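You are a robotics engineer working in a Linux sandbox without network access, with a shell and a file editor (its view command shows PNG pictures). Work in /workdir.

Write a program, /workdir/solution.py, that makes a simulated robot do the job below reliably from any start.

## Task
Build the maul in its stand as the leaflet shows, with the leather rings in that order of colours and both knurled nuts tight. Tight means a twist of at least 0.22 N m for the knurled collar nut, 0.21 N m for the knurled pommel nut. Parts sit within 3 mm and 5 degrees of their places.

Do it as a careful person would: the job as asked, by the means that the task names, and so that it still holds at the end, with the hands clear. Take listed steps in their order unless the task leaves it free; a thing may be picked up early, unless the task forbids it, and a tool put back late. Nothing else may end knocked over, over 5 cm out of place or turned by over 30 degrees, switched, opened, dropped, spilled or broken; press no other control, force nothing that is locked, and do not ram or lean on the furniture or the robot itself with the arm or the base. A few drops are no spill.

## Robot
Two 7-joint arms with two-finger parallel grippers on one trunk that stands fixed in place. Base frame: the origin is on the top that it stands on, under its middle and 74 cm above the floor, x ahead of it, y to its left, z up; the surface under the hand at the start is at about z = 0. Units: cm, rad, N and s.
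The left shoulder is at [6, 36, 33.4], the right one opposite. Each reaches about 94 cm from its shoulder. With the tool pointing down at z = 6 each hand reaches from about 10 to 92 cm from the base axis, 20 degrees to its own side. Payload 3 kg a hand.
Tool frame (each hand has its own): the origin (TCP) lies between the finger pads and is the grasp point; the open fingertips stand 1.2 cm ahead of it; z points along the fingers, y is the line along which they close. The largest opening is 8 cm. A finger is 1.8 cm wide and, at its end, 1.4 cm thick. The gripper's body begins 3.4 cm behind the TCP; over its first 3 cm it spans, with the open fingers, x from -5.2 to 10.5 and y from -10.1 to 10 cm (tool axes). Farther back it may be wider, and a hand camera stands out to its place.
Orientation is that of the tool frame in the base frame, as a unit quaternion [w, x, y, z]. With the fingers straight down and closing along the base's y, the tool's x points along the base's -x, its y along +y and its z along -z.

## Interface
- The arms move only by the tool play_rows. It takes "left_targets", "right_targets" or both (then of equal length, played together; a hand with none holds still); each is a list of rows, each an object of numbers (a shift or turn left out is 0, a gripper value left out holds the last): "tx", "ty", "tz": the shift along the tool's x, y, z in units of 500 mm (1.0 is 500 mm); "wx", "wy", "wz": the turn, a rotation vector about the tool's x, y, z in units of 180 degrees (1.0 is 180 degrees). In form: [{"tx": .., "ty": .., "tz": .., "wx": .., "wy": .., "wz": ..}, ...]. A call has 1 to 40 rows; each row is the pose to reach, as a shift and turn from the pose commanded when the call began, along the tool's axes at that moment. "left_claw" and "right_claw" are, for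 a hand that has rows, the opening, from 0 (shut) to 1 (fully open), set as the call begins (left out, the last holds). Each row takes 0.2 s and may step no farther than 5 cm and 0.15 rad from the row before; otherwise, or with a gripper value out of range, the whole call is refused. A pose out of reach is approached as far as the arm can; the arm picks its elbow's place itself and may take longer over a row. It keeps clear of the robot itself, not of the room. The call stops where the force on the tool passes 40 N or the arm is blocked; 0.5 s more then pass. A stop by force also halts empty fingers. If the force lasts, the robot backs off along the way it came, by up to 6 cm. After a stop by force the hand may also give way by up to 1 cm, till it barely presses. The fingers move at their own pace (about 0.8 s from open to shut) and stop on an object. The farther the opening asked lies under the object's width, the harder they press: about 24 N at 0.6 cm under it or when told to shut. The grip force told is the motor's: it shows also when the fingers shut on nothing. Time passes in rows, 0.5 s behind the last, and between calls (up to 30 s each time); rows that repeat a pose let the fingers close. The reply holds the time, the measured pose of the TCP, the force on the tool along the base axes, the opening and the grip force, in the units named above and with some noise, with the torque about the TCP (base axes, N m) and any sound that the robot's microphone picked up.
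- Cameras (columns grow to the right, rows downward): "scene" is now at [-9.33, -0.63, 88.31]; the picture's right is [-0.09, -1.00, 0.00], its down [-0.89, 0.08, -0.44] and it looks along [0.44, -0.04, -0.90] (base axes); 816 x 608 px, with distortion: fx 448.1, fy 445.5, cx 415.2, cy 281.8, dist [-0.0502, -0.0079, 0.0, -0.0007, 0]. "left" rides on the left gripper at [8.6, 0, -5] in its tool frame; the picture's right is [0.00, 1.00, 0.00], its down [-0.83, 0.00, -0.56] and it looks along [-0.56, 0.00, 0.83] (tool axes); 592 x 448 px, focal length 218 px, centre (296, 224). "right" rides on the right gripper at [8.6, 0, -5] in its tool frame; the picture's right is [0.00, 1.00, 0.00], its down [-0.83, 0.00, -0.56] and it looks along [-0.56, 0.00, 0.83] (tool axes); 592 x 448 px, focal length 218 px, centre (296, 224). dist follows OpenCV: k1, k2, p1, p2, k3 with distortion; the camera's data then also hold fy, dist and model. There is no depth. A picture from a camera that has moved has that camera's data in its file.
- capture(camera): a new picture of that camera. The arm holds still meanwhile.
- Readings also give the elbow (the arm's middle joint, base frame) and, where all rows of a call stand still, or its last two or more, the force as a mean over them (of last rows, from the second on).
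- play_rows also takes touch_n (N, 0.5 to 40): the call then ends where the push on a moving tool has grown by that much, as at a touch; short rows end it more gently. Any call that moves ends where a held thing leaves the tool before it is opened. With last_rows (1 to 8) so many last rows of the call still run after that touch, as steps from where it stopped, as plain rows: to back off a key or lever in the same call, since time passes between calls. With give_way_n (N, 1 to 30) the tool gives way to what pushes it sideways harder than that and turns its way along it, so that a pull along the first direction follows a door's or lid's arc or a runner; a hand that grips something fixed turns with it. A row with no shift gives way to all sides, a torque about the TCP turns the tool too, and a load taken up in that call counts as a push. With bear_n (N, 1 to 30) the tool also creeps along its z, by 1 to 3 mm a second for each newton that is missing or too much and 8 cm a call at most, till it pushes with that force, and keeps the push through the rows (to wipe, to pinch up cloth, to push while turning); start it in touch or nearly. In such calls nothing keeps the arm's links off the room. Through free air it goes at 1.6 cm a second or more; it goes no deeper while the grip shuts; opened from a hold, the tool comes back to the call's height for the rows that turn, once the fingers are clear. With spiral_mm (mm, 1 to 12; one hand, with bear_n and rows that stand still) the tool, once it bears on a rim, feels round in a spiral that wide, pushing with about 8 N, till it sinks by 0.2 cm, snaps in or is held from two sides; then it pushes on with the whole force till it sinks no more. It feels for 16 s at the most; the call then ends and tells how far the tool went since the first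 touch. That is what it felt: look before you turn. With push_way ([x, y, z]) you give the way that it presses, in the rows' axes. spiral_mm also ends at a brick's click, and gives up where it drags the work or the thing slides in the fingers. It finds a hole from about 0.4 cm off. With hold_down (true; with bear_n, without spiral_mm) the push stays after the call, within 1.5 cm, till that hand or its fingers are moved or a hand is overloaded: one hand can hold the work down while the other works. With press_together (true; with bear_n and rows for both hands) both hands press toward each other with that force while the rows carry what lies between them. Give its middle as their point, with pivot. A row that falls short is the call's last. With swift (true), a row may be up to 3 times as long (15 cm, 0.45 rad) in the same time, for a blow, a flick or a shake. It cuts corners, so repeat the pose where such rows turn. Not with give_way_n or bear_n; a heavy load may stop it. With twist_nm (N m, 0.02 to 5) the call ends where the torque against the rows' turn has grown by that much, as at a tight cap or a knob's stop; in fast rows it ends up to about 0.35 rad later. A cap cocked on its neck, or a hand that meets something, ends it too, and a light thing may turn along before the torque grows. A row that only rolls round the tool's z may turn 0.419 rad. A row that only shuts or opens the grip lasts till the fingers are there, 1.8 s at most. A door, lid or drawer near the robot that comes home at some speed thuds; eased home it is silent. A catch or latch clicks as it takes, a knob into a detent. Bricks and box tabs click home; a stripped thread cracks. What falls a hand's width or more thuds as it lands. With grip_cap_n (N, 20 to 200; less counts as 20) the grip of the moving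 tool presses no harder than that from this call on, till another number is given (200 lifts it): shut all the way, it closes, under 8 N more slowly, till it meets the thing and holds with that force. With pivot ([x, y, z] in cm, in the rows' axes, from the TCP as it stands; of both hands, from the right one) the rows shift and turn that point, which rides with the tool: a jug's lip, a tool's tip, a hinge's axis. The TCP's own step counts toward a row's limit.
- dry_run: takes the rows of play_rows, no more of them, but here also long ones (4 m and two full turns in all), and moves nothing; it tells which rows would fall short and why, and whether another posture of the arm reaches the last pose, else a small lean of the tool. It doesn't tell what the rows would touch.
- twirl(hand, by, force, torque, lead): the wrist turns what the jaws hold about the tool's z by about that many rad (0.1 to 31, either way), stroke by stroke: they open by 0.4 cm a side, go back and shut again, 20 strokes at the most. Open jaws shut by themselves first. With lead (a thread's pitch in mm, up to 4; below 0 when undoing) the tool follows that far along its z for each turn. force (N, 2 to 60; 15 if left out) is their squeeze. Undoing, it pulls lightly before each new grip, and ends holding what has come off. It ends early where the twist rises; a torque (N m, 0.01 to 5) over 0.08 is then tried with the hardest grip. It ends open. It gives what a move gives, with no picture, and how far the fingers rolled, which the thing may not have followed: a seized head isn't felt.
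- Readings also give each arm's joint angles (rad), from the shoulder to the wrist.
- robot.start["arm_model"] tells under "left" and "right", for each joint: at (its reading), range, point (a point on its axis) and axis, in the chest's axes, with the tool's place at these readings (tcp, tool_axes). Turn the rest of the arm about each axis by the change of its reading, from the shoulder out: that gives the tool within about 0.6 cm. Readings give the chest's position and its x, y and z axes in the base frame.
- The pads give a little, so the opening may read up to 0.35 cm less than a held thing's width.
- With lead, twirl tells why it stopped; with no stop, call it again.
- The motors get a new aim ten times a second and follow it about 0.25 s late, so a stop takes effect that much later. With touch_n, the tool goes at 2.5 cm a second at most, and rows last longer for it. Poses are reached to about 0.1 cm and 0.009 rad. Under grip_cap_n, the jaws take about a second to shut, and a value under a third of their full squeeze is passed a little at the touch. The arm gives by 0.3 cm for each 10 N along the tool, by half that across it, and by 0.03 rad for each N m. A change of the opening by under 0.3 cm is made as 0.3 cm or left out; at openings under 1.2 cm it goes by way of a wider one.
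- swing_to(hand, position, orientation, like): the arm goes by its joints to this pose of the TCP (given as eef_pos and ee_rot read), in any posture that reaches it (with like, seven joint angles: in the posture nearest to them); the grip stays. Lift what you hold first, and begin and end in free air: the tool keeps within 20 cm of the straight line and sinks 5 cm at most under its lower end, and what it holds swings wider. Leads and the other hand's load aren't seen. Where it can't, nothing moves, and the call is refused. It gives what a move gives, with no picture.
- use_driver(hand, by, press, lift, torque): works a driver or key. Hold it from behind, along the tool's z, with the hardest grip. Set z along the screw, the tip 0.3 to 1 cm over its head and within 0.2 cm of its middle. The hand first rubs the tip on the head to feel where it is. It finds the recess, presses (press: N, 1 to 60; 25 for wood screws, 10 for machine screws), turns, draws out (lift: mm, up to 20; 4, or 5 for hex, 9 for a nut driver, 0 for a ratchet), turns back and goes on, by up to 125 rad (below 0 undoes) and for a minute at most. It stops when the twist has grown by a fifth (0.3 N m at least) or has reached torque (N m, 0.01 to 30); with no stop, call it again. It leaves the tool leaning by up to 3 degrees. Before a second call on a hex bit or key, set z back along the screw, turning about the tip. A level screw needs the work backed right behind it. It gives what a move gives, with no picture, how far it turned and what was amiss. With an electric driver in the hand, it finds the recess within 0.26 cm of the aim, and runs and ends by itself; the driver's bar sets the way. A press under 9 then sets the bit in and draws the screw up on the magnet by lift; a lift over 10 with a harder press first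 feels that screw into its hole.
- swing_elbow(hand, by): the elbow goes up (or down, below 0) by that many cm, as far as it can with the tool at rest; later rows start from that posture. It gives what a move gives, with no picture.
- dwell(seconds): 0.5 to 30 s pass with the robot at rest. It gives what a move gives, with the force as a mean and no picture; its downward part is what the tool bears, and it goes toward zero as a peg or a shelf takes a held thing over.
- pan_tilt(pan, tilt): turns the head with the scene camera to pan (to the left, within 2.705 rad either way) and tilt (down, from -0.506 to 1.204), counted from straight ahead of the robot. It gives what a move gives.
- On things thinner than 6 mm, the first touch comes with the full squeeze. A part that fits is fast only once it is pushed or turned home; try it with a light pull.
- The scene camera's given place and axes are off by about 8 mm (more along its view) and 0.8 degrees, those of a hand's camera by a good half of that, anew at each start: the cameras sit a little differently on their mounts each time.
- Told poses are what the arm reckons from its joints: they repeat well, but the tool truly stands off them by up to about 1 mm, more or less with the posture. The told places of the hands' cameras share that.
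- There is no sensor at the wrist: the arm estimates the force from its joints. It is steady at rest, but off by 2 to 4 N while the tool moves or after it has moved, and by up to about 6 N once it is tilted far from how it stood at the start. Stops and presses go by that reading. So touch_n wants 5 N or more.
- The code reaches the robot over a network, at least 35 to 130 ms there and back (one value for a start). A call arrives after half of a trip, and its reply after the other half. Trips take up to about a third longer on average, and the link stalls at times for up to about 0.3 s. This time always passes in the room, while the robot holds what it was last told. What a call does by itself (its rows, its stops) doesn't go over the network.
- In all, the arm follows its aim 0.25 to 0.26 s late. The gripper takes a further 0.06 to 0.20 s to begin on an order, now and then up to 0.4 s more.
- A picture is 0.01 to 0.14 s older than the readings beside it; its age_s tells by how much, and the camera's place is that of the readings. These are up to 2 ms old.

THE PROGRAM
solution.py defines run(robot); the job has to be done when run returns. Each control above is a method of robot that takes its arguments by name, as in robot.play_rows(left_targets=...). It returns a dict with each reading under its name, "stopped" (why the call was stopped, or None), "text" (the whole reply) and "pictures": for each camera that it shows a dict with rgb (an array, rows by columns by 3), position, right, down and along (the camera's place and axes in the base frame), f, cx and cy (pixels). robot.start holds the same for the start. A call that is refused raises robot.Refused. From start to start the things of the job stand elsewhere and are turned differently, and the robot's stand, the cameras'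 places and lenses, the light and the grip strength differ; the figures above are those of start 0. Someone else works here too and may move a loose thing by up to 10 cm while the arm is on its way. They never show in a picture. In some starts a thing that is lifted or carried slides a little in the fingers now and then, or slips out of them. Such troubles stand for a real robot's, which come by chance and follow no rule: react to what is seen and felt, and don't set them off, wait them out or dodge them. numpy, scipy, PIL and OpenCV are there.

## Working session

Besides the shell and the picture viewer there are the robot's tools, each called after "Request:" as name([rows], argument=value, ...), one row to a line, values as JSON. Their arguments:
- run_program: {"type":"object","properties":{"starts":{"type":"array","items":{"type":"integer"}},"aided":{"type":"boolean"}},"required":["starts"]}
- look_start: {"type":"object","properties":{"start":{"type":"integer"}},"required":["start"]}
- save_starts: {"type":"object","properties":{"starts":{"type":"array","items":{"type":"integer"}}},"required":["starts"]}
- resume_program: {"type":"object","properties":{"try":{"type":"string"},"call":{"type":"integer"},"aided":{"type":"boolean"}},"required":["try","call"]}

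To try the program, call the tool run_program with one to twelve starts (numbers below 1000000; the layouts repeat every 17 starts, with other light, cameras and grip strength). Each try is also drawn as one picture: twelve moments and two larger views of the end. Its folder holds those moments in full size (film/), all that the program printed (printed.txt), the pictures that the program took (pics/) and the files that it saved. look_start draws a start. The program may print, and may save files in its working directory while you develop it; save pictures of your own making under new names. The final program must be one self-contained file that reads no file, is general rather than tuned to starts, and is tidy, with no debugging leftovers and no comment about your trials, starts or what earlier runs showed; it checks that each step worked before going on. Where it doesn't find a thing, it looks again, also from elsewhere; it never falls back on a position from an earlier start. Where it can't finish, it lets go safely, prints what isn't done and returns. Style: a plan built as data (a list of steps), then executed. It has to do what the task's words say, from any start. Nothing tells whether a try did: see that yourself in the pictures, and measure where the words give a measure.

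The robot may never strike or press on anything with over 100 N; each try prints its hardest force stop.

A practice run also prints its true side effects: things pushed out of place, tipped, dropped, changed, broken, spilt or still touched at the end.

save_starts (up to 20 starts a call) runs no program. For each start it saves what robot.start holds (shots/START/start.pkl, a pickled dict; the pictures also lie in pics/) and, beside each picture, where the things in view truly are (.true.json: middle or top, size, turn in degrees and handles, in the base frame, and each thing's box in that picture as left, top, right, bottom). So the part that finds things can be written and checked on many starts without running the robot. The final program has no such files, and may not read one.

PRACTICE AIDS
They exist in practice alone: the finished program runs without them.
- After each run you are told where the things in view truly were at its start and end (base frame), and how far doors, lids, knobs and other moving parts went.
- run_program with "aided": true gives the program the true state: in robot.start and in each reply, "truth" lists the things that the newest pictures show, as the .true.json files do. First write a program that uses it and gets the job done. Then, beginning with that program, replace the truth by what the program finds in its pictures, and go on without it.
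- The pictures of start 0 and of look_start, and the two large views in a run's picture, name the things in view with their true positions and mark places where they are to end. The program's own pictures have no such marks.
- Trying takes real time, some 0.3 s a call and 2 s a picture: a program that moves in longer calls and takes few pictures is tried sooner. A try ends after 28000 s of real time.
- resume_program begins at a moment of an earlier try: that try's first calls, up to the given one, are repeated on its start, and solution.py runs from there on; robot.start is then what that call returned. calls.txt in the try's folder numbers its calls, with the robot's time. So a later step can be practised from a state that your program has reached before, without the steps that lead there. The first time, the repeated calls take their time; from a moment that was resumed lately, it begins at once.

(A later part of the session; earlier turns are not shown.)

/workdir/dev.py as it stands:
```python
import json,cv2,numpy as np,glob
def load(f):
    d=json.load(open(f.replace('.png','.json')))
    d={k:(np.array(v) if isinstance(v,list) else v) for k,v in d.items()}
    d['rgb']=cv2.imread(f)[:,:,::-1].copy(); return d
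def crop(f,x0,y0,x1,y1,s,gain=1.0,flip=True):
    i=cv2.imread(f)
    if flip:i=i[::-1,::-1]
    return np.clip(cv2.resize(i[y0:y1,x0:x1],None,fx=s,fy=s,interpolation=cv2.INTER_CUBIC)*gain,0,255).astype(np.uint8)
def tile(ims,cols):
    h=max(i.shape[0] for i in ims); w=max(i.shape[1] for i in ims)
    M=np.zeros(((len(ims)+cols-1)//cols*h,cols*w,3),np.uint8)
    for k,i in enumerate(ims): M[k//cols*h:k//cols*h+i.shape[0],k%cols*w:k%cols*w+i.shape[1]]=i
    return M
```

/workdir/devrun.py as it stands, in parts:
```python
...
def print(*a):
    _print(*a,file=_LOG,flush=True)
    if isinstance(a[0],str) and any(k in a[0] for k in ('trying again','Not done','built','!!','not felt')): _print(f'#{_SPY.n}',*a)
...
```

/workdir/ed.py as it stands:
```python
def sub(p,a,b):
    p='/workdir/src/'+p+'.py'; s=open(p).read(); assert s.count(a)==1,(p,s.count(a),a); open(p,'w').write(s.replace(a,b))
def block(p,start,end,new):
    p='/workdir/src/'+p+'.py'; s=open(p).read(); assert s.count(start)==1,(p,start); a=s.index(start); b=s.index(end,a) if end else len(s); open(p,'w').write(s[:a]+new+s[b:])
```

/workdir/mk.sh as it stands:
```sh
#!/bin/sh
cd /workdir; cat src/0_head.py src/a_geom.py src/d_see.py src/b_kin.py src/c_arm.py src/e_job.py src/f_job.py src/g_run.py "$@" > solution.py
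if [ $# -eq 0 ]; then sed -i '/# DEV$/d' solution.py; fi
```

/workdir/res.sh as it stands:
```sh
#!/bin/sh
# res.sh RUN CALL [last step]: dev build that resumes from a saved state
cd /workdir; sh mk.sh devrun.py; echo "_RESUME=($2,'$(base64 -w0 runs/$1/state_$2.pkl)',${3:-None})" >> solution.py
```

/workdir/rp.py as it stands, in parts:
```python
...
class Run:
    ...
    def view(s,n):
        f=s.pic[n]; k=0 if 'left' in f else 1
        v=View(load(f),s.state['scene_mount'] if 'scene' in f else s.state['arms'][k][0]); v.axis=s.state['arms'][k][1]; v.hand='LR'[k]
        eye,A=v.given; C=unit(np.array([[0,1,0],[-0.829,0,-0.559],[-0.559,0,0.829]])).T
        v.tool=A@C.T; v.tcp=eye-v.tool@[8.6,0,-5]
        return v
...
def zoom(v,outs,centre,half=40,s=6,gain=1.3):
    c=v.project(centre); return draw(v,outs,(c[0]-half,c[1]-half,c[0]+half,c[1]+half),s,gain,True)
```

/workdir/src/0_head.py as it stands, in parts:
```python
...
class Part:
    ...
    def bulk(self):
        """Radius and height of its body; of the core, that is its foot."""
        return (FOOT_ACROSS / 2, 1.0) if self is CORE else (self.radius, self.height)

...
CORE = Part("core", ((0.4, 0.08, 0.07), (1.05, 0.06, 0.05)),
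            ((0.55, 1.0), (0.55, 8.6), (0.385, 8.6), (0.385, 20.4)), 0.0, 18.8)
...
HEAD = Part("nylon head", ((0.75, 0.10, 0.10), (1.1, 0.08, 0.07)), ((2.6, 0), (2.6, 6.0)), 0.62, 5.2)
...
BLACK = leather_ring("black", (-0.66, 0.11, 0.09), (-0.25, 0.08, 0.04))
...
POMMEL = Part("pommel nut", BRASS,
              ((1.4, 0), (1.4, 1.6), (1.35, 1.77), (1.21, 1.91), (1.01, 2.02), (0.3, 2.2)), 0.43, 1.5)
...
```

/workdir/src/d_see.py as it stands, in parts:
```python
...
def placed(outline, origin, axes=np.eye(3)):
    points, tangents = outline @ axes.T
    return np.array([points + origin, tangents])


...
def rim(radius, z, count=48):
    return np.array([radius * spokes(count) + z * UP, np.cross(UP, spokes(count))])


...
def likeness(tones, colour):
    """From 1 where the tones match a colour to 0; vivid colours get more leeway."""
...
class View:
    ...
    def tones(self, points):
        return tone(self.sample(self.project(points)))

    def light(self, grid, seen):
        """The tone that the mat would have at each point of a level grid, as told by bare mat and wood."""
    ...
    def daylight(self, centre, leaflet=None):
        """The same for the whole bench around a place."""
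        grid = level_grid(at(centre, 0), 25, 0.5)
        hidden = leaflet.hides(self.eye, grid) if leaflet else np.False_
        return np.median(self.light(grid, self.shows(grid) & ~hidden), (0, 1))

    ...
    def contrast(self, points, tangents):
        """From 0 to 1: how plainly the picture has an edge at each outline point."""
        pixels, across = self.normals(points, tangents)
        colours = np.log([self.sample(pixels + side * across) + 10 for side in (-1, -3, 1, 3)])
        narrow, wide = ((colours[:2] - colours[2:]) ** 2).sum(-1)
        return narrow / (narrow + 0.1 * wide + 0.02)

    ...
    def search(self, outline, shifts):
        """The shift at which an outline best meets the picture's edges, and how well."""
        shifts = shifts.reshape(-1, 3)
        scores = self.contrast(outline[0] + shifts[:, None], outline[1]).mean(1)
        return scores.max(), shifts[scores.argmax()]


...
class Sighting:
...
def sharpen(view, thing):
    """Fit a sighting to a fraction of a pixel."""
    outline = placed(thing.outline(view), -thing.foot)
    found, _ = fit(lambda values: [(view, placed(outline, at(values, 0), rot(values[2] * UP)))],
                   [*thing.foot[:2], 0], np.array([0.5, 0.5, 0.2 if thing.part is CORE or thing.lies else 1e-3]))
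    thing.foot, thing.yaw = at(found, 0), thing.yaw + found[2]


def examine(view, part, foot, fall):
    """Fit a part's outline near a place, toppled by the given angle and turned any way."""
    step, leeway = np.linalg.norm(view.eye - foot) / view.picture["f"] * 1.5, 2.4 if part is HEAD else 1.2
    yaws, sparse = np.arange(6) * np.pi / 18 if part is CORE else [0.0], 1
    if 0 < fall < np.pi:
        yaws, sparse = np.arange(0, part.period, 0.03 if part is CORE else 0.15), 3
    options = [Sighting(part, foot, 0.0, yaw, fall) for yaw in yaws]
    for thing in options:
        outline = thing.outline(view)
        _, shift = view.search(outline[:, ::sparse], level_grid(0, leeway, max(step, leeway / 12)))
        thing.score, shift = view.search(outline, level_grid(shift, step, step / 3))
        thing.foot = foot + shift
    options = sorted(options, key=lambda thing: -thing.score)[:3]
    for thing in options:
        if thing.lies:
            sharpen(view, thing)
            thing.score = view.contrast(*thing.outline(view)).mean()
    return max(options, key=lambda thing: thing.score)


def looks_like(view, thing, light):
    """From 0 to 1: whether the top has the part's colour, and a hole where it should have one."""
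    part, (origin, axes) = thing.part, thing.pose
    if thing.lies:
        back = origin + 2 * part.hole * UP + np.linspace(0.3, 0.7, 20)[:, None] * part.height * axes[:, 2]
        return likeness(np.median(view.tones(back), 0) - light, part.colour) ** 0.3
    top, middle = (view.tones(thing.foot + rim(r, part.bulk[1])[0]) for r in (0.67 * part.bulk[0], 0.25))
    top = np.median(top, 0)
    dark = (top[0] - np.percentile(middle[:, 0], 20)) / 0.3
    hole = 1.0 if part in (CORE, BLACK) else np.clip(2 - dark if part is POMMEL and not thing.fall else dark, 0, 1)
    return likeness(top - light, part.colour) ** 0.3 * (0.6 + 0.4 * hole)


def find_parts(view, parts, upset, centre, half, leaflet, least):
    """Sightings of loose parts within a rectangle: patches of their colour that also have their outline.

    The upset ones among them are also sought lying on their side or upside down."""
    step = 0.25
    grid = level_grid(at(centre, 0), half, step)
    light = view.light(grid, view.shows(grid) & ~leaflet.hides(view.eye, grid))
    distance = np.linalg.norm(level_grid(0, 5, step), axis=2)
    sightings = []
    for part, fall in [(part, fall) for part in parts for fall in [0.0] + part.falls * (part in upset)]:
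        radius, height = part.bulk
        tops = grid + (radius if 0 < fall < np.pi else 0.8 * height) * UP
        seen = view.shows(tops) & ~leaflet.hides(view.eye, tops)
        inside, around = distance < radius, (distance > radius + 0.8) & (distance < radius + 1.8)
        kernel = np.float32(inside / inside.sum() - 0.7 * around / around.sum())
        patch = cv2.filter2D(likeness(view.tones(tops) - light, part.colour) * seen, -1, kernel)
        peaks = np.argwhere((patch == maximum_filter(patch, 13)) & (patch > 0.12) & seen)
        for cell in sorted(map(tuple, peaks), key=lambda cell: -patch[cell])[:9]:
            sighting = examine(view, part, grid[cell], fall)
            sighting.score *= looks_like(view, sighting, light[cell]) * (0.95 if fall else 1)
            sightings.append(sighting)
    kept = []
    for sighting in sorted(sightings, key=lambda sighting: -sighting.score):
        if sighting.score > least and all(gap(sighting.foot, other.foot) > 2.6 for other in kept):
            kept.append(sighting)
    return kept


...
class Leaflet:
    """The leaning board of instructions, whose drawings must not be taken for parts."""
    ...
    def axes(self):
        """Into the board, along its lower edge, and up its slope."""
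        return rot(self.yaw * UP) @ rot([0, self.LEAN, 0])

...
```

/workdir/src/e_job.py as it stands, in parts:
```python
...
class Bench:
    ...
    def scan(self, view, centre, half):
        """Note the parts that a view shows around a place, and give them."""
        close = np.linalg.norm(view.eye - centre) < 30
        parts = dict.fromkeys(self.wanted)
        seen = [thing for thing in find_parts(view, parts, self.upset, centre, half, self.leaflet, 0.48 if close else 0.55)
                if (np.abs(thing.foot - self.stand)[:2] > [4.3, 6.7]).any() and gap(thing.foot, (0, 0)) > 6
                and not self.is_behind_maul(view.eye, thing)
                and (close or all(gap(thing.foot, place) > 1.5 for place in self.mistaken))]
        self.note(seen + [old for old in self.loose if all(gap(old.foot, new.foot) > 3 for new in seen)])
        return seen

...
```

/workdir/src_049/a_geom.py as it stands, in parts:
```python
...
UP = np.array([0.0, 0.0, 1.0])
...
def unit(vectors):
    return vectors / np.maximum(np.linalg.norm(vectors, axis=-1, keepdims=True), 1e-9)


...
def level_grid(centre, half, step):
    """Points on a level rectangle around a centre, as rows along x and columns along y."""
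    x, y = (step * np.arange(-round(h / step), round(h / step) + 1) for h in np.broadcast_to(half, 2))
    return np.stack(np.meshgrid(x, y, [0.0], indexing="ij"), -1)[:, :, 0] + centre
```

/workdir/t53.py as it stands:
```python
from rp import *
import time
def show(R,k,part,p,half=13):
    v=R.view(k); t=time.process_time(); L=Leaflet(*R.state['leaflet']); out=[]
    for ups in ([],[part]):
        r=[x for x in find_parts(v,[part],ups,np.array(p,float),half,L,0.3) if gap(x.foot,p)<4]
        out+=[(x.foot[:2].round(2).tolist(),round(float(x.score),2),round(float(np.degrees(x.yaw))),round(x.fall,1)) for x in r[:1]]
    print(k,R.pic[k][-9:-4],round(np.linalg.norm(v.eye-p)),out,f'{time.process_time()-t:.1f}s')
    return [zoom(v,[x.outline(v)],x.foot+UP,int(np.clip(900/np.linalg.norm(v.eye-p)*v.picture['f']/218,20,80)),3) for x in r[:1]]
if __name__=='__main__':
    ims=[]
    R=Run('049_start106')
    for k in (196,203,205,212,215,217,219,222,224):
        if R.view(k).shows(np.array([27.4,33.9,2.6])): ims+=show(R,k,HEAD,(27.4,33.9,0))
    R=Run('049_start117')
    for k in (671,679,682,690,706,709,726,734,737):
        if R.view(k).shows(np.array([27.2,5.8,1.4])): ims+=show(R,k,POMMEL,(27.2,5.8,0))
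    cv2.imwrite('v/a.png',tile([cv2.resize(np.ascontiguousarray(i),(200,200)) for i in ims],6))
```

```bash
cd /workdir && ls runs/052_start117/ runs/052_start117/pics/*.png | tr '\n' ' ' | sed 's#runs/052_start117/pics/##g'; echo; grep capture runs/052_start117/calls.txt | tail -45 | tr '\n' ';'
```

```text
728_scene.png 730_scene.png 739_right.png 742_right.png 747_right.png 749_right.png 756_right.png 774_left.png 780_left.png 783_left.png 789_left.png 796_left.png 799_left.png 807_left.png 820_right.png 823_right.png 831_right.png 846_left.png 849_left.png 856_left.png 862_left.png 865_left.png 871_left.png 877_left.png 880_left.png 887_scene.png  runs/052_start117/: calls.txt film film.png log.txt pics printed.txt solution.py 
586 947.0 s capture;589 949.0 s capture;594 955.7 s capture;599 961.2 s capture;604 969.4 s capture;608 973.3 s capture;611 975.4 s capture;616 981.7 s capture;620 986.4 s capture;625 994.8 s capture;630 1000.7 s capture;633 1002.6 s capture;638 1009.0 s capture;643 1014.1 s capture;648 1020.9 s capture;653 1028.6 s capture;656 1030.1 s capture;661 1036.4 s capture;663 1038.3 s capture;671 1054.4 s capture;673 1055.6 s capture;682 1069.9 s capture;685 1071.6 s capture;690 1078.4 s capture;692 1081.0 s capture;699 1094.4 s capture;716 1124.8 s capture;722 1135.9 s capture;725 1138.4 s capture;731 1148.6 s capture;738 1159.6 s capture;741 1161.2 s capture;748 1172.3 s capture;761 1199.2 s capture;764 1200.9 s capture;772 1212.4 s capture;786 1239.5 s capture;789 1241.2 s capture;796 1252.1 s capture;802 1261.9 s capture;805 1263.7 s capture;811 1273.7 s capture;817 1283.5 s capture;820 1285.3 s capture;827 1299.5 s capture;
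```

```bash
cd /workdir && sh mk.sh devrun.py && cat > t57.py <<'E'
from t53 import *
R=Run('049_start117'); d='/workdir/runs/052_start117/pics/'
R.pic={k:d+f'{k}_{h}.png' for k,h in ((780,'left'),(783,'left'),(796,'left'),(799,'left'),(820,'right'),(823,'right'),(739,'right'),(742,'right'))}
ims=[]
for k in R.pic:
    p=(25.6,-3.5,0) if k>745 else (27.2,5.8,0)
    ims+=show(R,k,POMMEL,p)
cv2.imwrite('v/a.png',tile([cv2.resize(np.ascontiguousarray(i),(250,250)) for i in ims],4))
E
python3 t57.py; head -20 vis.py
```

```text
780 _left 17 [([25.5, -3.58], 0.67, 195, 1.6)] 0.3s
783 _left 14 [([26.25, -3.35], 0.43, 0, 0.0), ([26.04, -3.41], 0.61, 15, 1.6)] 0.3s
796 _left 17 [([26.58, -3.34], 0.47, 0, 0.0), ([25.52, -3.59], 0.67, 195, 1.6)] 0.3s
799 _left 14 [([26.45, -3.32], 0.39, 0, 0.0), ([26.06, -3.41], 0.62, 15, 1.6)] 0.3s
820 right 17 [([26.72, -3.33], 0.44, 0, 0.0), ([25.7, -3.55], 0.6, 195, 1.6)] 0.3s
823 right 14 [([26.46, -3.39], 0.4, 0, 0.0), ([26.3, -3.33], 0.53, 17, 1.6)] 0.3s
739 right 17 [([27.36, 5.76], 0.53, 0, 0.0), ([27.16, 5.83], 0.65, 0, 1.6)] 0.3s
742 right 14 [([27.48, 5.7], 0.47, 0, 0.0), ([27.2, 5.81], 0.65, 0, 1.6)] 0.4s
for f in ('0_head','a_geom','d_see'): exec(open(f'/workdir/src/{f}.py').read())
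from dev import *
np.set_printoptions(precision=2,suppress=True,linewidth=200)
PARTS=[CORE,WASHER,HEAD,COLLAR,BLACK,CREAM,BROWN,RED,BUTT,POMMEL]
ALL=[s.part for s in PLAN if s.adds_part]
def kind(name):
    for p in PARTS:
        if p.name in name and 'leaflet' not in name: return p
def draw(view,outs,box=None,s=3,gain=1.3,flip=False):
    i=np.clip(cv2.resize(view.rgb[:,:,::-1],None,fx=s,fy=s,interpolation=cv2.INTER_CUBIC)*gain,0,255).astype(np.uint8).copy()
    for o in outs:
        for u in view.project(o[0]):
            if abs(u).max()<5000: cv2.circle(i,tuple(((u+.5)*s-.5).round().astype(int)),1,(0,0,255),-1)
    if box is not None: x0,y0,x1,y1=[max(int(b),0) for b in box]; i=i[y0*s:y1*s,x0*s:x1*s]
    return i[::-1,::-1] if flip else i
def so(view,g):
    A=rot(g.yaw*UP); return placed(part_outline(g.part,(view.eye-g.foot)@A),g.foot,A)
```

View /workdir/v/a.png

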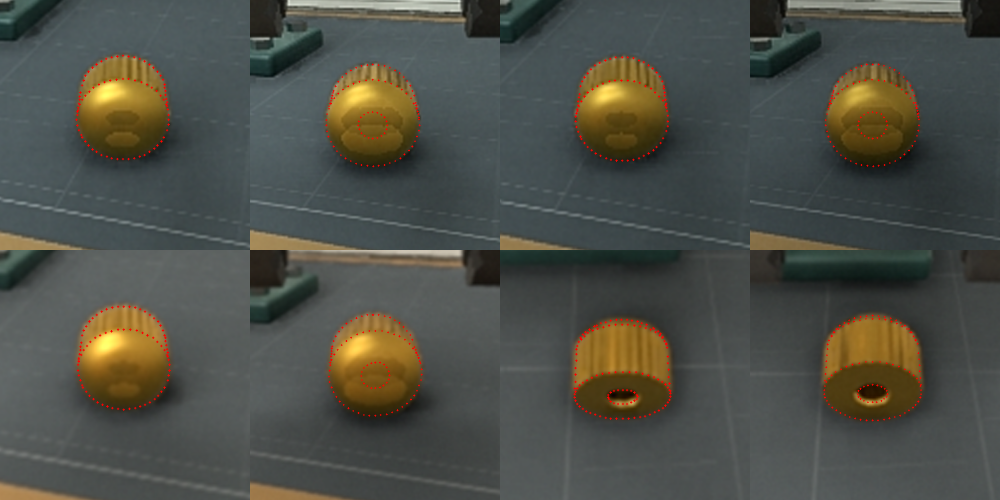

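```bash
cd /workdir && cat > e1.py <<'E'
from ed import *
f='src/d_see.py'
block(f,'def examine(view','def find_parts(view','''def examine(view, part, foot, fall):
    """The best fits of a part's outline near a place, toppled by the given angle and turned any way."""
    step, leeway = np.linalg.norm(view.eye - foot) / view.picture["f"] * 1.5, 2.4 if part is HEAD else 1.2
    yaws, sparse = np.arange(6) * np.pi / 18 if part is CORE else [0.0], 1
    if 0 < fall < np.pi:
        yaws, sparse = np.arange(0, part.period, 0.03 if part is CORE else 0.15), 3
    options = [Sighting(part, foot, 0.0, yaw, fall) for yaw in yaws]
    for thing in options:
        outline = thing.outline(view)
        _, shift = view.search(outline[:, ::sparse], level_grid(0, leeway, max(step, leeway / 12)))
        thing.score, shift = view.search(outline, level_grid(shift, step, step / 3))
        thing.foot = foot + shift
    options.sort(key=lambda thing: -thing.score)
    if not options[0].lies:
        return options[:1]
    best = options[:2] + [thing for thing in options if np.cos(thing.yaw - options[0].yaw) < -0.9][:2]
    for thing in best:
        sharpen(view, thing)
        thing.score = view.contrast(*thing.outline(view)).mean()
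    return best


def looks_like(view, thing, light):
    """From 0 to 1: whether it has the part's colour, and a hole where it should have one."""
    part, (origin, axes) = thing.part, thing.pose
    facing = unit(view.eye - origin) @ axes[:, 2]
    end, middle = (view.tones(placed(rim(r, part.bulk[1] * (facing > 0)), origin, axes)[0])
                   for r in (0.67 * part.bulk[0], 0.25))
    back = view.tones(origin + 2 * part.hole * UP + np.linspace(0.3, 0.7, 20)[:, None] * part.height * axes[:, 2])
    dark = (np.median(end[:, 0]) - np.percentile(middle[:, 0], 20)) / 0.3
    hole = np.clip(2 - dark if part is POMMEL and facing > 0 else dark, 0, 1)
    if part in (CORE, BLACK) or thing.lies and abs(facing) < 0.45:
        hole = 1.0
    return likeness(np.median(back if thing.lies else end, 0) - light, part.colour) ** 0.3 * (0.6 + 0.4 * hole)


''')
sub(f,'''            sighting = examine(view, part, grid[cell], fall)
            sighting.score *= looks_like(view, sighting, light[cell]) * (0.95 if fall else 1)
            sightings.append(sighting)
''','''            for sighting in examine(view, part, grid[cell], fall):
                sighting.score *= looks_like(view, sighting, light[cell]) * (0.95 if fall else 1)
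                sightings.append(sighting)
''')
sub('src/e_job.py','''        parts = dict.fromkeys(self.wanted)
        seen = [thing for thing in find_parts(view, parts, self.upset, centre, half, self.leaflet, 0.48 if close else 0.55)
''','''        parts, least = dict.fromkeys(self.wanted), 0.48 if close else 0.55
        seen = [thing for thing in find_parts(view, parts, self.upset, centre, half, self.leaflet, least)
''')
E
cat ed.py; python3 e1.py; python3 t57.py; python3 t53.py; cat t56.py | head -20; python3 t56.py
```

```text
def sub(p,a,b):
    p='/workdir/src/'+p+'.py'; s=open(p).read(); assert s.count(a)==1,(p,s.count(a),a); open(p,'w').write(s.replace(a,b))
def block(p,start,end,new):
    p='/workdir/src/'+p+'.py'; s=open(p).read(); assert s.count(start)==1,(p,start); a=s.index(start); b=s.index(end,a) if end else len(s); open(p,'w').write(s[:a]+new+s[b:])
780 _left 17 [([25.5, -3.58], 0.67, 195, 1.6)] 0.3s
783 _left 14 [([26.25, -3.35], 0.43, 0, 0.0), ([26.04, -3.41], 0.61, 15, 1.6)] 0.3s
796 _left 17 [([26.58, -3.34], 0.47, 0, 0.0), ([25.52, -3.59], 0.67, 195, 1.6)] 0.2s
799 _left 14 [([26.45, -3.32], 0.39, 0, 0.0), ([26.06, -3.41], 0.62, 15, 1.6)] 0.3s
820 right 17 [([26.72, -3.33], 0.44, 0, 0.0), ([25.7, -3.55], 0.6, 195, 1.6)] 0.2s
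823 right 14 [([26.46, -3.39], 0.4, 0, 0.0), ([26.3, -3.33], 0.53, 17, 1.6)] 0.3s
739 right 17 [([27.36, 5.76], 0.53, 0, 0.0), ([27.16, 5.83], 0.65, 0, 1.6)] 0.3s
742 right 14 [([27.48, 5.7], 0.47, 0, 0.0), ([27.2, 5.81], 0.65, 0, 1.6)] 0.3s
196 scene 103 [([27.26, 33.81], 0.82, 56, 1.6)] 0.4s
203 right 41 [([27.31, 33.83], 0.77, 55, 1.6)] 0.2s
205 right 56 [([27.39, 33.88], 0.73, 56, 1.6)] 0.2s
215 _left 42 [([27.38, 33.86], 0.81, 56, 1.6)] 0.3s
217 _left 52 [([27.43, 33.8], 0.68, 57, 1.6)] 0.2s
222 _left 41 [([27.4, 33.88], 0.79, 56, 1.6)] 0.2s
671 scene 96 [([27.15, 5.7], 0.61, 0, 0.0), ([27.08, 5.71], 0.68, 0, 1.6)] 0.4s
679 right 22 [([27.36, 5.85], 0.52, 0, 0.0), ([27.15, 5.8], 0.64, 360, 1.6)] 0.2s
682 right 15 [([27.48, 5.66], 0.46, 0, 0.0), ([27.18, 5.79], 0.66, 359, 1.6)] 0.3s
690 scene 96 [([27.15, 5.7], 0.6, 0, 0.0), ([27.08, 5.71], 0.69, 0, 1.6)] 0.4s
706 _left 38 [([26.7, 4.76], 0.39, 0, 0.0), ([26.99, 5.68], 0.58, 0, 1.6)] 0.2s
709 _left 53 [([26.46, 5.31], 0.4, 0, 0.0), ([27.12, 5.73], 0.7, -4, 1.6)] 0.3s
726 scene 96 [([27.15, 5.7], 0.6, 0, 0.0), ([27.09, 5.73], 0.68, 1, 1.6)] 0.4s
734 right 22 [([27.36, 5.85], 0.53, 0, 0.0), ([27.12, 5.83], 0.62, 0, 1.6)] 0.2s
737 right 15 [([27.48, 5.7], 0.48, 0, 0.0), ([27.2, 5.83], 0.66, 0, 1.6)] 0.3s
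from t53 import *
R=Run('043_start53'); L=Leaflet(*R.state['leaflet']); ims=[]
for k in [k for k in R.pic if 95<=k<175]:
    v=R.view(k); p=np.array([35.8,-11.3,0])
    if not v.shows(p): continue
    t=time.process_time(); r=find_parts(v,[CORE],[CORE],p,20,L,0.4)
    print(k,R.pic[k][-9:-4],round(np.linalg.norm(v.eye-p)),[(x.foot[:2].round(2).tolist(),round(float(x.score),2),round(float(np.degrees(x.yaw)),1),round(x.fall,1)) for x in r[:3]],f'{time.process_time()-t:.1f}s')
    if r and len(ims)<6: ims.append(cv2.resize(np.ascontiguousarray(zoom(v,[r[0].outline(v)],p,90,3)),(330,330)))
cv2.imwrite('v/a.png',tile(ims,3))
95 _left 40 [([29.83, -3.64], 0.69, 307.8, 1.6), ([45.38, -7.19], 0.5, 90.4, 1.6), ([45.2, 5.3], 0.44, 271.8, 1.6)] 4.4s
100 scene 100 [([29.73, -3.63], 0.78, 308.0, 1.6), ([45.01, -9.14], 0.59, 88.7, 1.6), ([44.7, 9.78], 0.57, 273.4, 1.6)] 4.2s
116 _left 39 [([29.84, -3.59], 0.58, 307.8, 1.6)] 2.8s
123 _left 67 [([29.78, -3.74], 0.72, 306.8, 1.6), ([45.47, 8.47], 0.51, 270.2, 1.6), ([46.8, -6.18], 0.48, 281.6, 1.6)] 4.0s
125 _left 38 [([29.72, -3.64], 0.74, 307.8, 1.6), ([41.25, -15.43], 0.42, 137.5, 1.6)] 5.2s
127 _left 37 [([29.89, -3.61], 0.71, 307.6, 1.6), ([45.61, -2.8], 0.48, 91.5, 1.6), ([50.4, -8.91], 0.45, 91.8, 1.6)] 5.2s
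132 _left 53 [([29.71, -3.72], 0.74, 307.9, 1.6), ([46.62, -0.74], 0.56, 285.4, 1.6), ([46.7, -13.4], 0.48, 95.7, 1.6)] 4.3s
134 _left 39 [([29.83, -3.62], 0.75, 307.6, 1.6), ([44.78, -2.69], 0.56, 1.4, 1.6), ([44.82, -8.12], 0.46, 359.1, 1.6)] 3.5s
140 scene 100 [([29.78, -3.6], 0.78, 307.8, 1.6), ([44.71, 9.8], 0.57, 273.3, 1.6), ([45.19, -8.54], 0.55, 89.6, 1.6)] 4.4s
156 _left 39 [([29.87, -3.62], 0.57, 307.8, 1.6)] 3.0s
163 _left 67 [([29.77, -3.78], 0.71, 306.8, 1.6), ([46.04, -10.54], 0.55, 92.9, 1.6), ([42.59, -14.88], 0.51, 147.7, 1.6)] 4.7s
165 _left 46 [([29.77, -3.73], 0.7, 307.4, 1.6), ([45.46, 9.94], 0.48, 10.0, 0.0), ([45.67, -2.76], 0.46, 3.2, 1.6)] 4.5s
169 _left 51 [([29.71, -3.81], 0.75, 307.9, 1.6), ([45.76, 9.04], 0.5, 269.0, 1.6), ([31.42, -5.88], 0.5, 308.6, 1.6)] 4.7s
174 scene 100 [([29.77, -3.61], 0.78, 307.9, 1.6), ([44.67, 9.76], 0.58, 273.6, 1.6), ([45.21, -8.57], 0.55, 89.8, 1.6)] 5.7sTraceback (most recent call last):
  File "/workdir/e1.py", line 3, in <module>
    block(f,'def examine(view','def find_parts(view','''def examine(view, part, foot, fall):
    ~~~~~^^^^^^^^^^^^^^^^^^^^^^^^^^^^^^^^^^^^^^^^^^^^^^^^^^^^^^^^^^^^^^^^^^^^^^^^^^^^^^^^^^^
        """The best fits of a part's outline near a place, toppled by the given angle and turned any way."""
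        ^^^^^^^^^^^^^^^^^^^^^^^^^^^^^^^^^^^^^^^^^^^^^^^^^^^^^^^^^^^^^^^^^^^^^^^^^^^^^^^^^^^^^^^^^^^^^^^^^^^^
    ...<33 lines>...
    
    
    ''')
    ^^^^
  File "/workdir/ed.py", line 4, in block
    p='/workdir/src/'+p+'.py'; s=open(p).read(); assert s.count(start)==1,(p,start); a=s.index(start); b=s.index(end,a) if end else len(s); open(p,'w').write(s[:a]+new+s[b:])
                                 ~~~~^^^
FileNotFoundError: [Errno 2] No such file or directory: '/workdir/src/src/d_see.py.py'
```

```bash
cd /workdir && sed -i "s#f='src/d_see.py'#f='d_see'#; s#'src/e_job.py'#'e_job'#" e1.py && python3 e1.py && python3 t57.py; python3 t53.py | cut -c1-120; python3 t56.py | cut -c1-110 | head -6; cat t54.py | head -20
```

```text
780 _left 17 [([25.5, -3.58], 0.67, 195, 1.6)] 0.3s
783 _left 14 [([26.25, -3.35], 0.43, 0, 0.0), ([26.04, -3.41], 0.48, 15, 1.6)] 0.3s
796 _left 17 [([26.58, -3.34], 0.47, 0, 0.0), ([25.52, -3.58], 0.66, 195, 1.6)] 0.3s
799 _left 14 [([26.45, -3.32], 0.39, 0, 0.0), ([26.06, -3.41], 0.49, 15, 1.6)] 0.3s
820 right 17 [([26.72, -3.33], 0.44, 0, 0.0), ([25.7, -3.55], 0.6, 195, 1.6)] 0.3s
823 right 14 [([26.46, -3.39], 0.4, 0, 0.0), ([26.45, -3.37], 0.46, 200, 1.6)] 0.3s
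739 right 17 [([27.36, 5.76], 0.53, 0, 0.0), ([27.16, 5.83], 0.65, 0, 1.6)] 0.3s
742 right 14 [([27.48, 5.7], 0.47, 0, 0.0), ([27.2, 5.81], 0.65, 0, 1.6)] 0.3s
196 scene 103 [([27.26, 33.81], 0.82, 56, 1.6)] 0.5s
203 right 41 [([27.31, 33.83], 0.77, 55, 1.6)] 0.1s
205 right 56 [([27.39, 33.88], 0.73, 56, 1.6)] 0.3s
215 _left 42 [([27.38, 33.86], 0.81, 56, 1.6)] 0.3s
217 _left 52 [([27.43, 33.8], 0.68, 57, 1.6)] 0.2s
222 _left 41 [([27.4, 33.88], 0.79, 56, 1.6)] 0.2s
671 scene 96 [([27.15, 5.7], 0.61, 0, 0.0), ([27.08, 5.71], 0.68, 0, 1.6)] 0.4s
679 right 22 [([27.36, 5.85], 0.52, 0, 0.0), ([27.15, 5.8], 0.64, 360, 1.6)] 0.3s
682 right 15 [([27.48, 5.66], 0.46, 0, 0.0), ([27.18, 5.79], 0.66, 359, 1.6)] 0.3s
690 scene 96 [([27.15, 5.7], 0.6, 0, 0.0), ([27.08, 5.71], 0.69, 0, 1.6)] 0.4s
706 _left 38 [([26.7, 4.76], 0.39, 0, 0.0), ([26.99, 5.68], 0.58, 0, 1.6)] 0.2s
709 _left 53 [([26.46, 5.31], 0.4, 0, 0.0), ([27.12, 5.73], 0.7, -4, 1.6)] 0.3s
726 scene 96 [([27.15, 5.7], 0.6, 0, 0.0), ([27.09, 5.73], 0.68, 2, 1.6)] 0.4s
734 right 22 [([27.36, 5.85], 0.53, 0, 0.0), ([27.12, 5.83], 0.62, 0, 1.6)] 0.3s
737 right 15 [([27.48, 5.7], 0.48, 0, 0.0), ([27.2, 5.83], 0.66, 360, 1.6)] 0.3s
95 _left 40 [([29.83, -3.65], 0.69, 307.8, 1.6), ([45.38, -7.19], 0.5, 90.4, 1.6), ([45.2, 5.3], 0.44, 271.8, 
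100 scene 100 [([29.72, -3.63], 0.78, 308.1, 1.6), ([45.01, -9.14], 0.59, 88.7, 1.6), ([44.7, 9.78], 0.57, 273
116 _left 39 [([29.84, -3.59], 0.58, 307.8, 1.6)] 3.3s
123 _left 67 [([45.73, -4.59], 0.53, 92.0, 1.6), ([45.47, 8.47], 0.51, 270.2, 1.6), ([47.98, -7.49], 0.45, 278
125 _left 38 [([29.72, -3.64], 0.74, 307.8, 1.6), ([41.25, -15.43], 0.42, 137.5, 1.6)] 5.9s
127 _left 37 [([29.89, -3.61], 0.71, 307.6, 1.6), ([45.61, -2.8], 0.48, 91.5, 1.6), ([50.4, -8.91], 0.45, 91.8
from rp import *
import sys,collections
res=collections.defaultdict(list); bad=[]
for d in sys.argv[1:]:
    R=Run(d[5:]); L=Leaflet(*R.state['leaflet'])
    for k,l in R.lines('sharpen'):
        part=kindof(l); p=np.array([float(x) for x in re.search(r'\[(.*?)\]',l)[1].split()])
        if '117' in d and k>665: continue
        v=R.view(k); grid=level_grid(p,13,.25); light=np.median(v.light(grid,v.shows(grid)&~L.hides(v.eye,grid)),(0,1))
        sc=[]
        for fall in [0.0]+part.falls:
            t=examine(v,part,p,fall); sc.append(t.score*looks_like(v,t,light)*(.95 if fall else 1))
        res[part.name].append((sc[0],sc[0]-max(sc[1:])))
        if sc[0]-max(sc[1:])<0.04: bad.append((d[-3:],k,part.name,np.round(sc,2).tolist()))
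for n,r in res.items(): r=np.array(r); print(n,len(r),'min score',r[:,0].min().round(2),'margin min/med',r[:,1].min().round(2),np.median(r[:,1]).round(2))
print(bad)
```

```bash
cd /workdir && cat > t58.py <<'E'
from t53 import *
R=Run('049_start117'); d='/workdir/runs/052_start117/pics/'
R.pic={k:d+f'{k}_{h}.png' for k,h in ((783,'left'),(799,'left'),(823,'right'))}
ims=[]; L=Leaflet(*R.state['leaflet'])
_ex=examine
import vis,t53
for k in R.pic:
    v=R.view(k); t=Sighting(POMMEL,np.array([25.5,-3.58,0]),0,np.radians(195),np.pi/2); sharpen(v,t)
    print(k,t.foot,t.yaw,v.contrast(*t.outline(v)).mean(),looks_like(v,t,v.daylight(t.foot,L)))
    ims.append(zoom(v,[t.outline(v)],t.foot+UP,50,4))
    def ex(v,p,f,fall):
        r=_ex(v,p,f,fall); print('   seed',f,round(fall,1),[(x.foot[:2].round(1).tolist(),round(float(x.score),2),round(np.degrees(x.yaw))) for x in r]); return r
    find_parts.__globals__['examine']=ex
    find_parts(v,[POMMEL],[POMMEL],t.foot,6,L,0.4)
cv2.imwrite('v/a.png',tile([cv2.resize(np.ascontiguousarray(i),(300,300)) for i in ims],3))
E
python3 t58.py
```

```text
783 [25.51 -3.56  0.  ] 3.3966359423947345 0.6926368 0.99959683
   seed [26.26 -3.31  0.  ] 0.0 [([26.4, -3.3], 0.54, 0)]
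   seed [27.26 -3.06  0.  ] 1.6 [([26.0, -3.4], 0.64, 15), ([26.0, -3.4], 0.64, 14), ([26.3, -3.3], 0.5, 197), ([26.3, -3.4], 0.49, 193)]
   seed [26.26 -3.31  0.  ] 3.1 [([25.7, -3.5], 0.47, 0)]
799 [25.51 -3.56  0.  ] 3.392889659360204 0.7054673 0.999425
   seed [26.26 -3.31  0.  ] 0.0 [([26.4, -3.3], 0.55, 0)]
   seed [27.51 -3.06  0.  ] 1.6 [([26.1, -3.4], 0.65, 15), ([26.1, -3.4], 0.65, 14), ([26.3, -3.4], 0.49, 193), ([26.3, -3.4], 0.51, 196)]
   seed [26.26 -3.31  0.  ] 3.1 [([25.6, -3.6], 0.46, 0)]
823 [25.76 -3.52  0.  ] 3.4171026250664736 0.62088895 0.99500453
   seed [26.51 -3.27  0.  ] 0.0 [([26.5, -3.4], 0.51, 0)]
   seed [27.51 -3.02  0.  ] 1.6 [([26.3, -3.4], 0.55, 16), ([26.3, -3.4], 0.55, 15), ([26.5, -3.4], 0.49, 200), ([26.5, -3.4], 0.48, 201)]
   seed [26.51 -3.27  0.  ] 3.1 [([25.9, -3.5], 0.47, 0)]
```

```bash
cd /workdir && cat > e1.py <<'E'
from ed import *
f='d_see'
sub(f,'''        yaws, sparse = np.arange(0, part.period, 0.03 if part is CORE else 0.15), 3
''','''        yaws, sparse = np.arange(0, part.period, 0.03 if part is CORE else 0.15), 3
        leeway += 1.2 * (part is not CORE)
''')
E
python3 e1.py && python3 t57.py; python3 t53.py | cut -c1-120 | awk 'NR%3==0'; sed -i 's/t=examine(v,part,p,fall); sc.append(t.score\*looks_like(v,t,light)\*(.95 if fall else 1))/sc.append(max(t.score*looks_like(v,t,light)*(.95 if fall else 1) for t in examine(v,part,p,fall)))/' t54.py; time python3 t54.py runs/049_start102 runs/049_start105 runs/049_start111 runs/049_start116
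```

```text
780 _left 17 [([25.5, -3.58], 0.67, 195, 1.6)] 0.3s
783 _left 14 [([26.25, -3.35], 0.43, 0, 0.0), ([25.51, -3.55], 0.66, 195, 1.6)] 0.3s
796 _left 17 [([26.58, -3.34], 0.47, 0, 0.0), ([25.52, -3.58], 0.66, 195, 1.6)] 0.3s
799 _left 14 [([26.45, -3.32], 0.39, 0, 0.0), ([25.51, -3.55], 0.67, 195, 1.6)] 0.3s
820 right 17 [([26.72, -3.33], 0.44, 0, 0.0), ([25.7, -3.55], 0.61, 195, 1.6)] 0.3s
823 right 14 [([26.46, -3.39], 0.4, 0, 0.0), ([25.76, -3.51], 0.59, 197, 1.6)] 0.3s
739 right 17 [([27.36, 5.76], 0.53, 0, 0.0), ([27.16, 5.83], 0.65, 0, 1.6)] 0.3s
742 right 14 [([27.48, 5.7], 0.47, 0, 0.0), ([27.2, 5.81], 0.65, 0, 1.6)] 0.4s
205 right 56 [([27.39, 33.88], 0.73, 56, 1.6)] 0.3s
222 _left 41 [([27.4, 33.88], 0.79, 56, 1.6)] 0.2s
682 right 15 [([27.48, 5.66], 0.46, 0, 0.0), ([27.18, 5.79], 0.66, 359, 1.6)] 0.3s
709 _left 53 [([26.46, 5.31], 0.4, 0, 0.0), ([27.12, 5.73], 0.7, -4, 1.6)] 0.4s
737 right 15 [([27.48, 5.7], 0.48, 0, 0.0), ([27.2, 5.83], 0.66, 360, 1.6)] 0.3s
pommel nut 10 min score 0.71 margin min/med 0.15 0.25
core 10 min score 0.7 margin min/med 0.34 0.5
brass washer 8 min score 0.73 margin min/med 0.39 0.47
nylon head 11 min score 0.78 margin min/med 0.33 0.47
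collar nut 9 min score 0.77 margin min/med 0.23 0.25
black leather ring 20 min score 0.63 margin min/med 0.21 0.35
cream leather ring 16 min score 0.72 margin min/med 0.25 0.37
brown leather ring 36 min score 0.64 margin min/med 0.24 0.35
red leather ring 10 min score 0.7 margin min/med 0.3 0.39
butt plate 8 min score 0.72 margin min/med 0.3 0.37
[]
real	0m34.582s
user	0m33.546s
sys	0m1.109s
```

```bash
cd /workdir && sh res.sh 049_start117 648; echo "_UPSET=[POMMEL]" >> solution.py; python3 -c "import ast;ast.parse(open('solution.py').read())"
```

```text
(no output)
```

Request:
resume_program(try="052_start117", call=716, aided=true)

```text
start 117: the program ran to its end; ended at 1438 s after 101 calls; force stops 0; side effects: none; picture: runs/053_start117/film.png
truly, at the start (base frame, cm): maul core middle [51.3, 42.7, 10.2], turned 137.0 degrees; wide brass washer middle [33.6, 29.6, 0.4], turned 159.0 degrees; nylon head middle [41.0, 39.5, 3.0], turned -56.0 degrees; black leather ring middle [48.2, -28.4, 0.5], turned -9.0 degrees; cream leather ring middle [28.1, 13.2, 0.5], turned 6.0 degrees; brown leather ring middle [39.3, -1.1, 0.5], turned -1.0 degrees; brown leather ring middle [17.8, 5.7, 0.5], turned -98.0 degrees; red leather ring middle [31.1, -9.4, 0.5], turned -123.0 degrees; brown leather ring middle [45.3, 9.1, 0.5], turned -109.0 degrees; brown leather ring middle [42.0, -8.4, 0.5], turned -74.0 degrees; cream leather ring middle [39.2, -16.2, 0.5], turned 3.0 degrees; black leather ring middle [32.9, -18.4, 0.5], turned 121.0 degrees; butt plate middle [33.4, 19.4, 0.4], turned 163.0 degrees; knurled collar nut middle [21.5, 22.0, 0.8], turned -149.0 degrees; knurled pommel nut middle [23.9, 38.6, 1.1], turned -78.0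 degrees; maul leaflet middle [60.7, 10.4, 13.3], turned -89.0 degrees
truly, at the end (base frame, cm): nylon head middle [36.0, 9.6, 6.0], turned 97.0 degrees; black leather ring middle [35.9, 9.5, 19.1], turned 4.0 degrees; cream leather ring middle [35.9, 9.5, 18.1], turned 6.0 degrees; brown leather ring middle [36.0, 9.5, 14.1], turned 30.0 degrees; brown leather ring middle [36.0, 9.5, 13.1], turned -98.0 degrees; red leather ring middle [36.0, 9.5, 15.1], turned -105.0 degrees; brown leather ring middle [35.9, 9.5, 17.1], turned -169.0 degrees; brown leather ring middle [35.9, 9.5, 16.1], turned -118.0 degrees; cream leather ring middle [36.0, 9.5, 12.1], turned 32.0 degrees; black leather ring middle [35.9, 9.5, 11.1], turned -177.0 degrees; butt plate middle [36.0, 9.5, 20.0], turned 132.0 degrees; knurled collar nut middle [36.0, 9.5, 9.8], turned -180.0 degrees; knurled pommel nut middle [36.0, 9.5, 21.5], turned 145.0 degrees
#661 the pommel nut is not where it was seen; trying again
#748 The maul is built.
cpu 6 calls 749
```

```bash
cd /workdir; cut -c1-210 runs/053_start117/log.txt | head -50
```

```text
#654 ODD [('knurled pommel nut', [25.6, -3.4, 1.4], 90)]
#654 find_parts [('pomme', [26.0, -3.4], 0.63, 0.12, 1.6)]
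#661 find_parts [('pomme', [25.5, -3.4], 0.57, 3.4, 1.6)]
the pommel nut is not where it was seen; trying again
#673 find_parts [('pomme', [25.6, -3.4], 0.67, 3.39, 1.6)]
#673 sharpen pommel nut [25.61 -3.41  0.  ] 194.5 0.67 fall 1.57 TRUE [25.6, -3.4, 1.4] yaw -76.0 tilt 90 z [-0.6, 3.4]
#676 find_parts [('pomme', [25.6, -3.4], 0.66, 3.38, 1.6)]
#676 sharpen pommel nut [25.6  -3.38  0.  ] 193.8 0.66 fall 1.57 TRUE [25.6, -3.4, 1.4] yaw -76.0 tilt 90 z [-0.6, 3.4]
#681 ODD [('knurled pommel nut', [25.7, -3.4, 1.4], 89)]
#681 find_held pommel nut foot [26.62 -3.19  1.42] intool [-1.27 -0.04  0.83] lean [51.9  0.2] yaw 14.0 TRUE [25.7, -3.4, 1.4] yaw -76.0 tilt 89 z [-0.6, 3.4]
#683 ODD [('knurled pommel nut', [22.3, -4.2, 8.6], 89)]
#683 find_held pommel nut foot [23.27 -4.    8.68] intool [-1.32 -0.06  0.74] lean [52.6  0.2] yaw 20.7 TRUE [22.3, -4.2, 8.6] yaw -77.0 tilt 89 z [6.6, 10.6]
#688 find_held pommel nut foot [26.91 -2.71 12.63] intool [-1.22 -0.12  0.54] lean [54.5  0.2] yaw 119.7 TRUE [26.8, -2.2, 13.4] yaw 165.0 tilt 14 z [11.8, 14.9]
#690 1195.3 play_ l [26.83, -2.13, 1.94] F [-1.7, 0.7, -0.1] w 2.68 stopped in row 9 (left hand): the force on the tool changed by as much as was asked; the commanded pose now lies on the row's line, as far alo
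#696 find_parts [('pomme', [26.7, -2.2], 0.82, 0.0, 0.0)]
#696 sharpen pommel nut [26.74 -2.26  0.  ] 0.0 0.82 fall 0.0 TRUE [26.8, -2.2, 1.1] yaw 160.0 tilt 0 z [0.0, 2.2]
#699 find_parts [('pomme', [26.7, -2.2], 0.82, 0.0, 0.0)]
#699 sharpen pommel nut [26.75 -2.24  0.  ] -0.0 0.82 fall 0.0 TRUE [26.8, -2.2, 1.1] yaw 160.0 tilt 0 z [0.0, 2.2]
#704 find_held pommel nut foot [26.71 -2.22 -0.  ] intool [ 0.02 -0.06  1.54] lean [1.  0.2] yaw -0.0 TRUE [26.8, -2.2, 1.1] yaw 160.0 tilt 0 z [0.0, 2.2]
#709 find_held pommel nut foot [35.87  9.5  23.8 ] intool [ 0.03 -0.1   1.55] lean [0.5 0.2] yaw -0.1 TRUE [36.0, 9.5, 24.9] yaw 160.0 tilt 0 z [23.8, 26.0]
#709 find_axis [ 0.04 -0.14  0.  ]
#711 1219.3 play_ l [36.06, 9.28, 22.65] F [0.1, 0.5, -0.4] w 2.72 stopped in row 6 (left hand): the force on the tool changed by as much as was asked; the commanded pose now lies on the row's line, as far alon
sits 0.8233192 0.9241907
#714 sits_at pommel nut 21.05 True TRUE [36.0, 9.5, 22.2] yaw 161.0 tilt 0 z [21.1, 23.3]
#714 STATE done 18
#719 find_gap pommel nut 0.76 TRUE [36.0, 9.5, 22.2] yaw 161.0 tilt 0 z [21.1, 23.3]
#721 1284.8 twirl l [35.97, 9.48, 22.54] F [-0.3, 0.0, 0.7] w 4.24 fingers rolled: 14.992 strokes: 6
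#724 find_gap pommel nut 0.41 TRUE [36.0, 9.5, 21.9] yaw 21.0 tilt 0 z [20.8, 23.0]
#726 1355.4 twirl l [36.05, 9.46, 22.3] F [-1.1, -0.6, 0.2] w 4.32 fingers rolled: 14.992 strokes: 6
#729 find_gap pommel nut 0.09 TRUE [36.0, 9.5, 21.6] yaw -118.0 tilt 0 z [20.5, 22.7]
#731 1391.1 twirl l [36.06, 9.44, 22.0] F [-0.6, -1.4, 1.3] w 4.24 fingers rolled: 7.313 strokes: 4
#734 find_gap pommel nut -0.03 TRUE [36.0, 9.5, 21.5] yaw -178.0 tilt 0 z [20.4, 22.6]
#736 1409.8 twirl l [35.95, 9.44, 21.85] F [0.0, 1.2, -0.3] w 4.24 fingers rolled: 0.489 strokes: 2 stopped: the twist at the wrist rose to the torque asked for
#739 find_gap pommel nut -0.07 TRUE [36.0, 9.5, 21.5] yaw 150.0 tilt 0 z [20.4, 22.6]
#741 1426.7 twirl l [35.84, 9.47, 21.91] F [-0.9, -1.6, 0.8] w 4.24 fingers rolled: 0.035 strokes: 2 stopped: the twist at the wrist rose to the torque asked for
#744 find_gap pommel nut -0.05 TRUE [36.0, 9.5, 21.5] yaw 145.0 tilt 0 z [20.4, 22.6]
#745 STATE done 19
The maul is built.
```

```bash
cd /workdir && python3 - <<'E'
import pickle
d=pickle.load(open('runs/043_start53/state_69.pkl','rb')); print(d.keys(), d['done'], d['loose'][:2], d['posts'])
E
grep -n "^\(9[5-9]\|10[0-1]\) " runs/043_start53/calls.txt; sh res.sh 043_start53 69 3; echo "_UPSET=[CORE]" >> solution.py
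```

```text
dict_keys(['done', 'scene_mount', 'stand', 'leaflet', 'loose', 'wanted', 'posts', 'solids', 'arms', 'builders', 'model', 'readings']) 2 [('black leather ring', array([40.41145686, 25.87823841,  0.        ]), np.float32(0.8810726), 0.0), ('brass washer', array([25.41145686, -0.07695145,  0.        ]), np.float32(0.8626332), 0.0)] {'mast foot': (0, 0, 5.4, 5.2), 'rod': (np.float64(30.91145685949752), np.float64(9.520804622495922), 0.7, 0.0), 'handle': (np.float64(30.91145685949752), np.float64(9.520804622495922), 1.95, 0), 'head': (np.float64(30.91145685949752), np.float64(9.520804622495922), 2.7, 0)}
95:95 161.8 s capture
96:96 165.2 s swing_to
97:97 167.5 s swing_to
98:98 170.3 s swing_to
99:99 171.4 s pan_tilt
100:100 171.4 s capture
101:101 175.5 s swing_to
```

Request:
resume_program(try="043_start53", call=100, aided=true)

```text
start 53: the program ran to its end; ended at 1610 s after 462 calls; force stops 0; side effects: none; picture: runs/054_start53/film.png
truly, at the start (base frame, cm): maul core middle [26.7, 39.9, 10.2], turned -15.0 degrees; wide brass washer middle [25.5, -0.1, 0.4], turned -118.0 degrees; nylon head middle [30.5, 21.6, 3.0], turned -114.0 degrees; black leather ring middle [40.4, 25.9, 0.5], turned 13.0 degrees; cream leather ring middle [29.1, -17.4, 0.5], turned -88.0 degrees; brown leather ring middle [12.0, -13.7, 0.5], turned 45.0 degrees; brown leather ring middle [17.6, -3.1, 0.5], turned -153.0 degrees; red leather ring middle [40.4, 0.4, 0.5], turned 32.0 degrees; brown leather ring middle [43.1, -15.3, 0.5], turned 157.0 degrees; brown leather ring middle [39.5, 13.1, 0.5], turned -128.0 degrees; cream leather ring middle [22.4, 7.1, 0.5], turned 166.0 degrees; black leather ring middle [29.1, -29.6,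 0.5], turned 63.0 degrees; butt plate middle [34.1, 42.2, 0.4], turned -151.0 degrees; knurled collar nut middle [16.3, 23.3, 0.8], turned 23.0 degrees; knurled pommel nut middle [20.7, 16.3, 1.1], turned 161.0 degrees; maul leaflet middle [54.5, 11.6, 13.3], turned -89.0 degrees
truly, at the end (base frame, cm): maul core middle [35.8, -11.3, 1.1], turned 128.0 degrees; wide brass washer middle [25.5, -0.1, 0.4], turned -118.0 degrees; nylon head middle [30.5, 21.6, 3.0], turned -114.0 degrees; black leather ring middle [40.4, 25.9, 0.5], turned 13.0 degrees; cream leather ring middle [29.1, -17.4, 0.5], turned -88.0 degrees; brown leather ring middle [12.0, -13.7, 0.5], turned 45.0 degrees; brown leather ring middle [17.6, -3.1, 0.5], turned -153.0 degrees; red leather ring middle [40.4, 0.4, 0.5], turned 32.0 degrees; brown leather ring middle [43.1, -15.3, 0.5], turned 157.0 degrees; brown leather ring middle [39.5, 13.1, 0.5], turned -128.0 degrees; cream leather ring middle [22.4, 7.1, 0.5], turned 166.0 degrees; black leather ring middle [29.1, -29.6, 0.5], turned 63.0 degrees; butt plate middle [34.1, 42.2, 0.4], turned -151.0 degrees; knurled collar nut middle [16.3, 23.3, 0.8], turned 23.0 degrees; knurled pommel nut middle [20.7, 16.3, 1.1], turned 161.0 degrees
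#100 no hand can get at the core; trying again
#141 the core is not where it was seen; trying again
#185 the core is not where it was seen; trying again
#225 the core is not where it was seen; trying again
#268 no core is to be seen; trying again
#304 no hand can get at the core; trying again
#344 no core is to be seen; trying again
#378 no hand can get at the core; trying again
#418 no core is to be seen; trying again
#453 no hand can get at the core; trying again
#493 no core is to be seen; trying again
#527 no hand can get at the core; trying again
#530 Not done: insert (core)
cpu 587 calls 531
```

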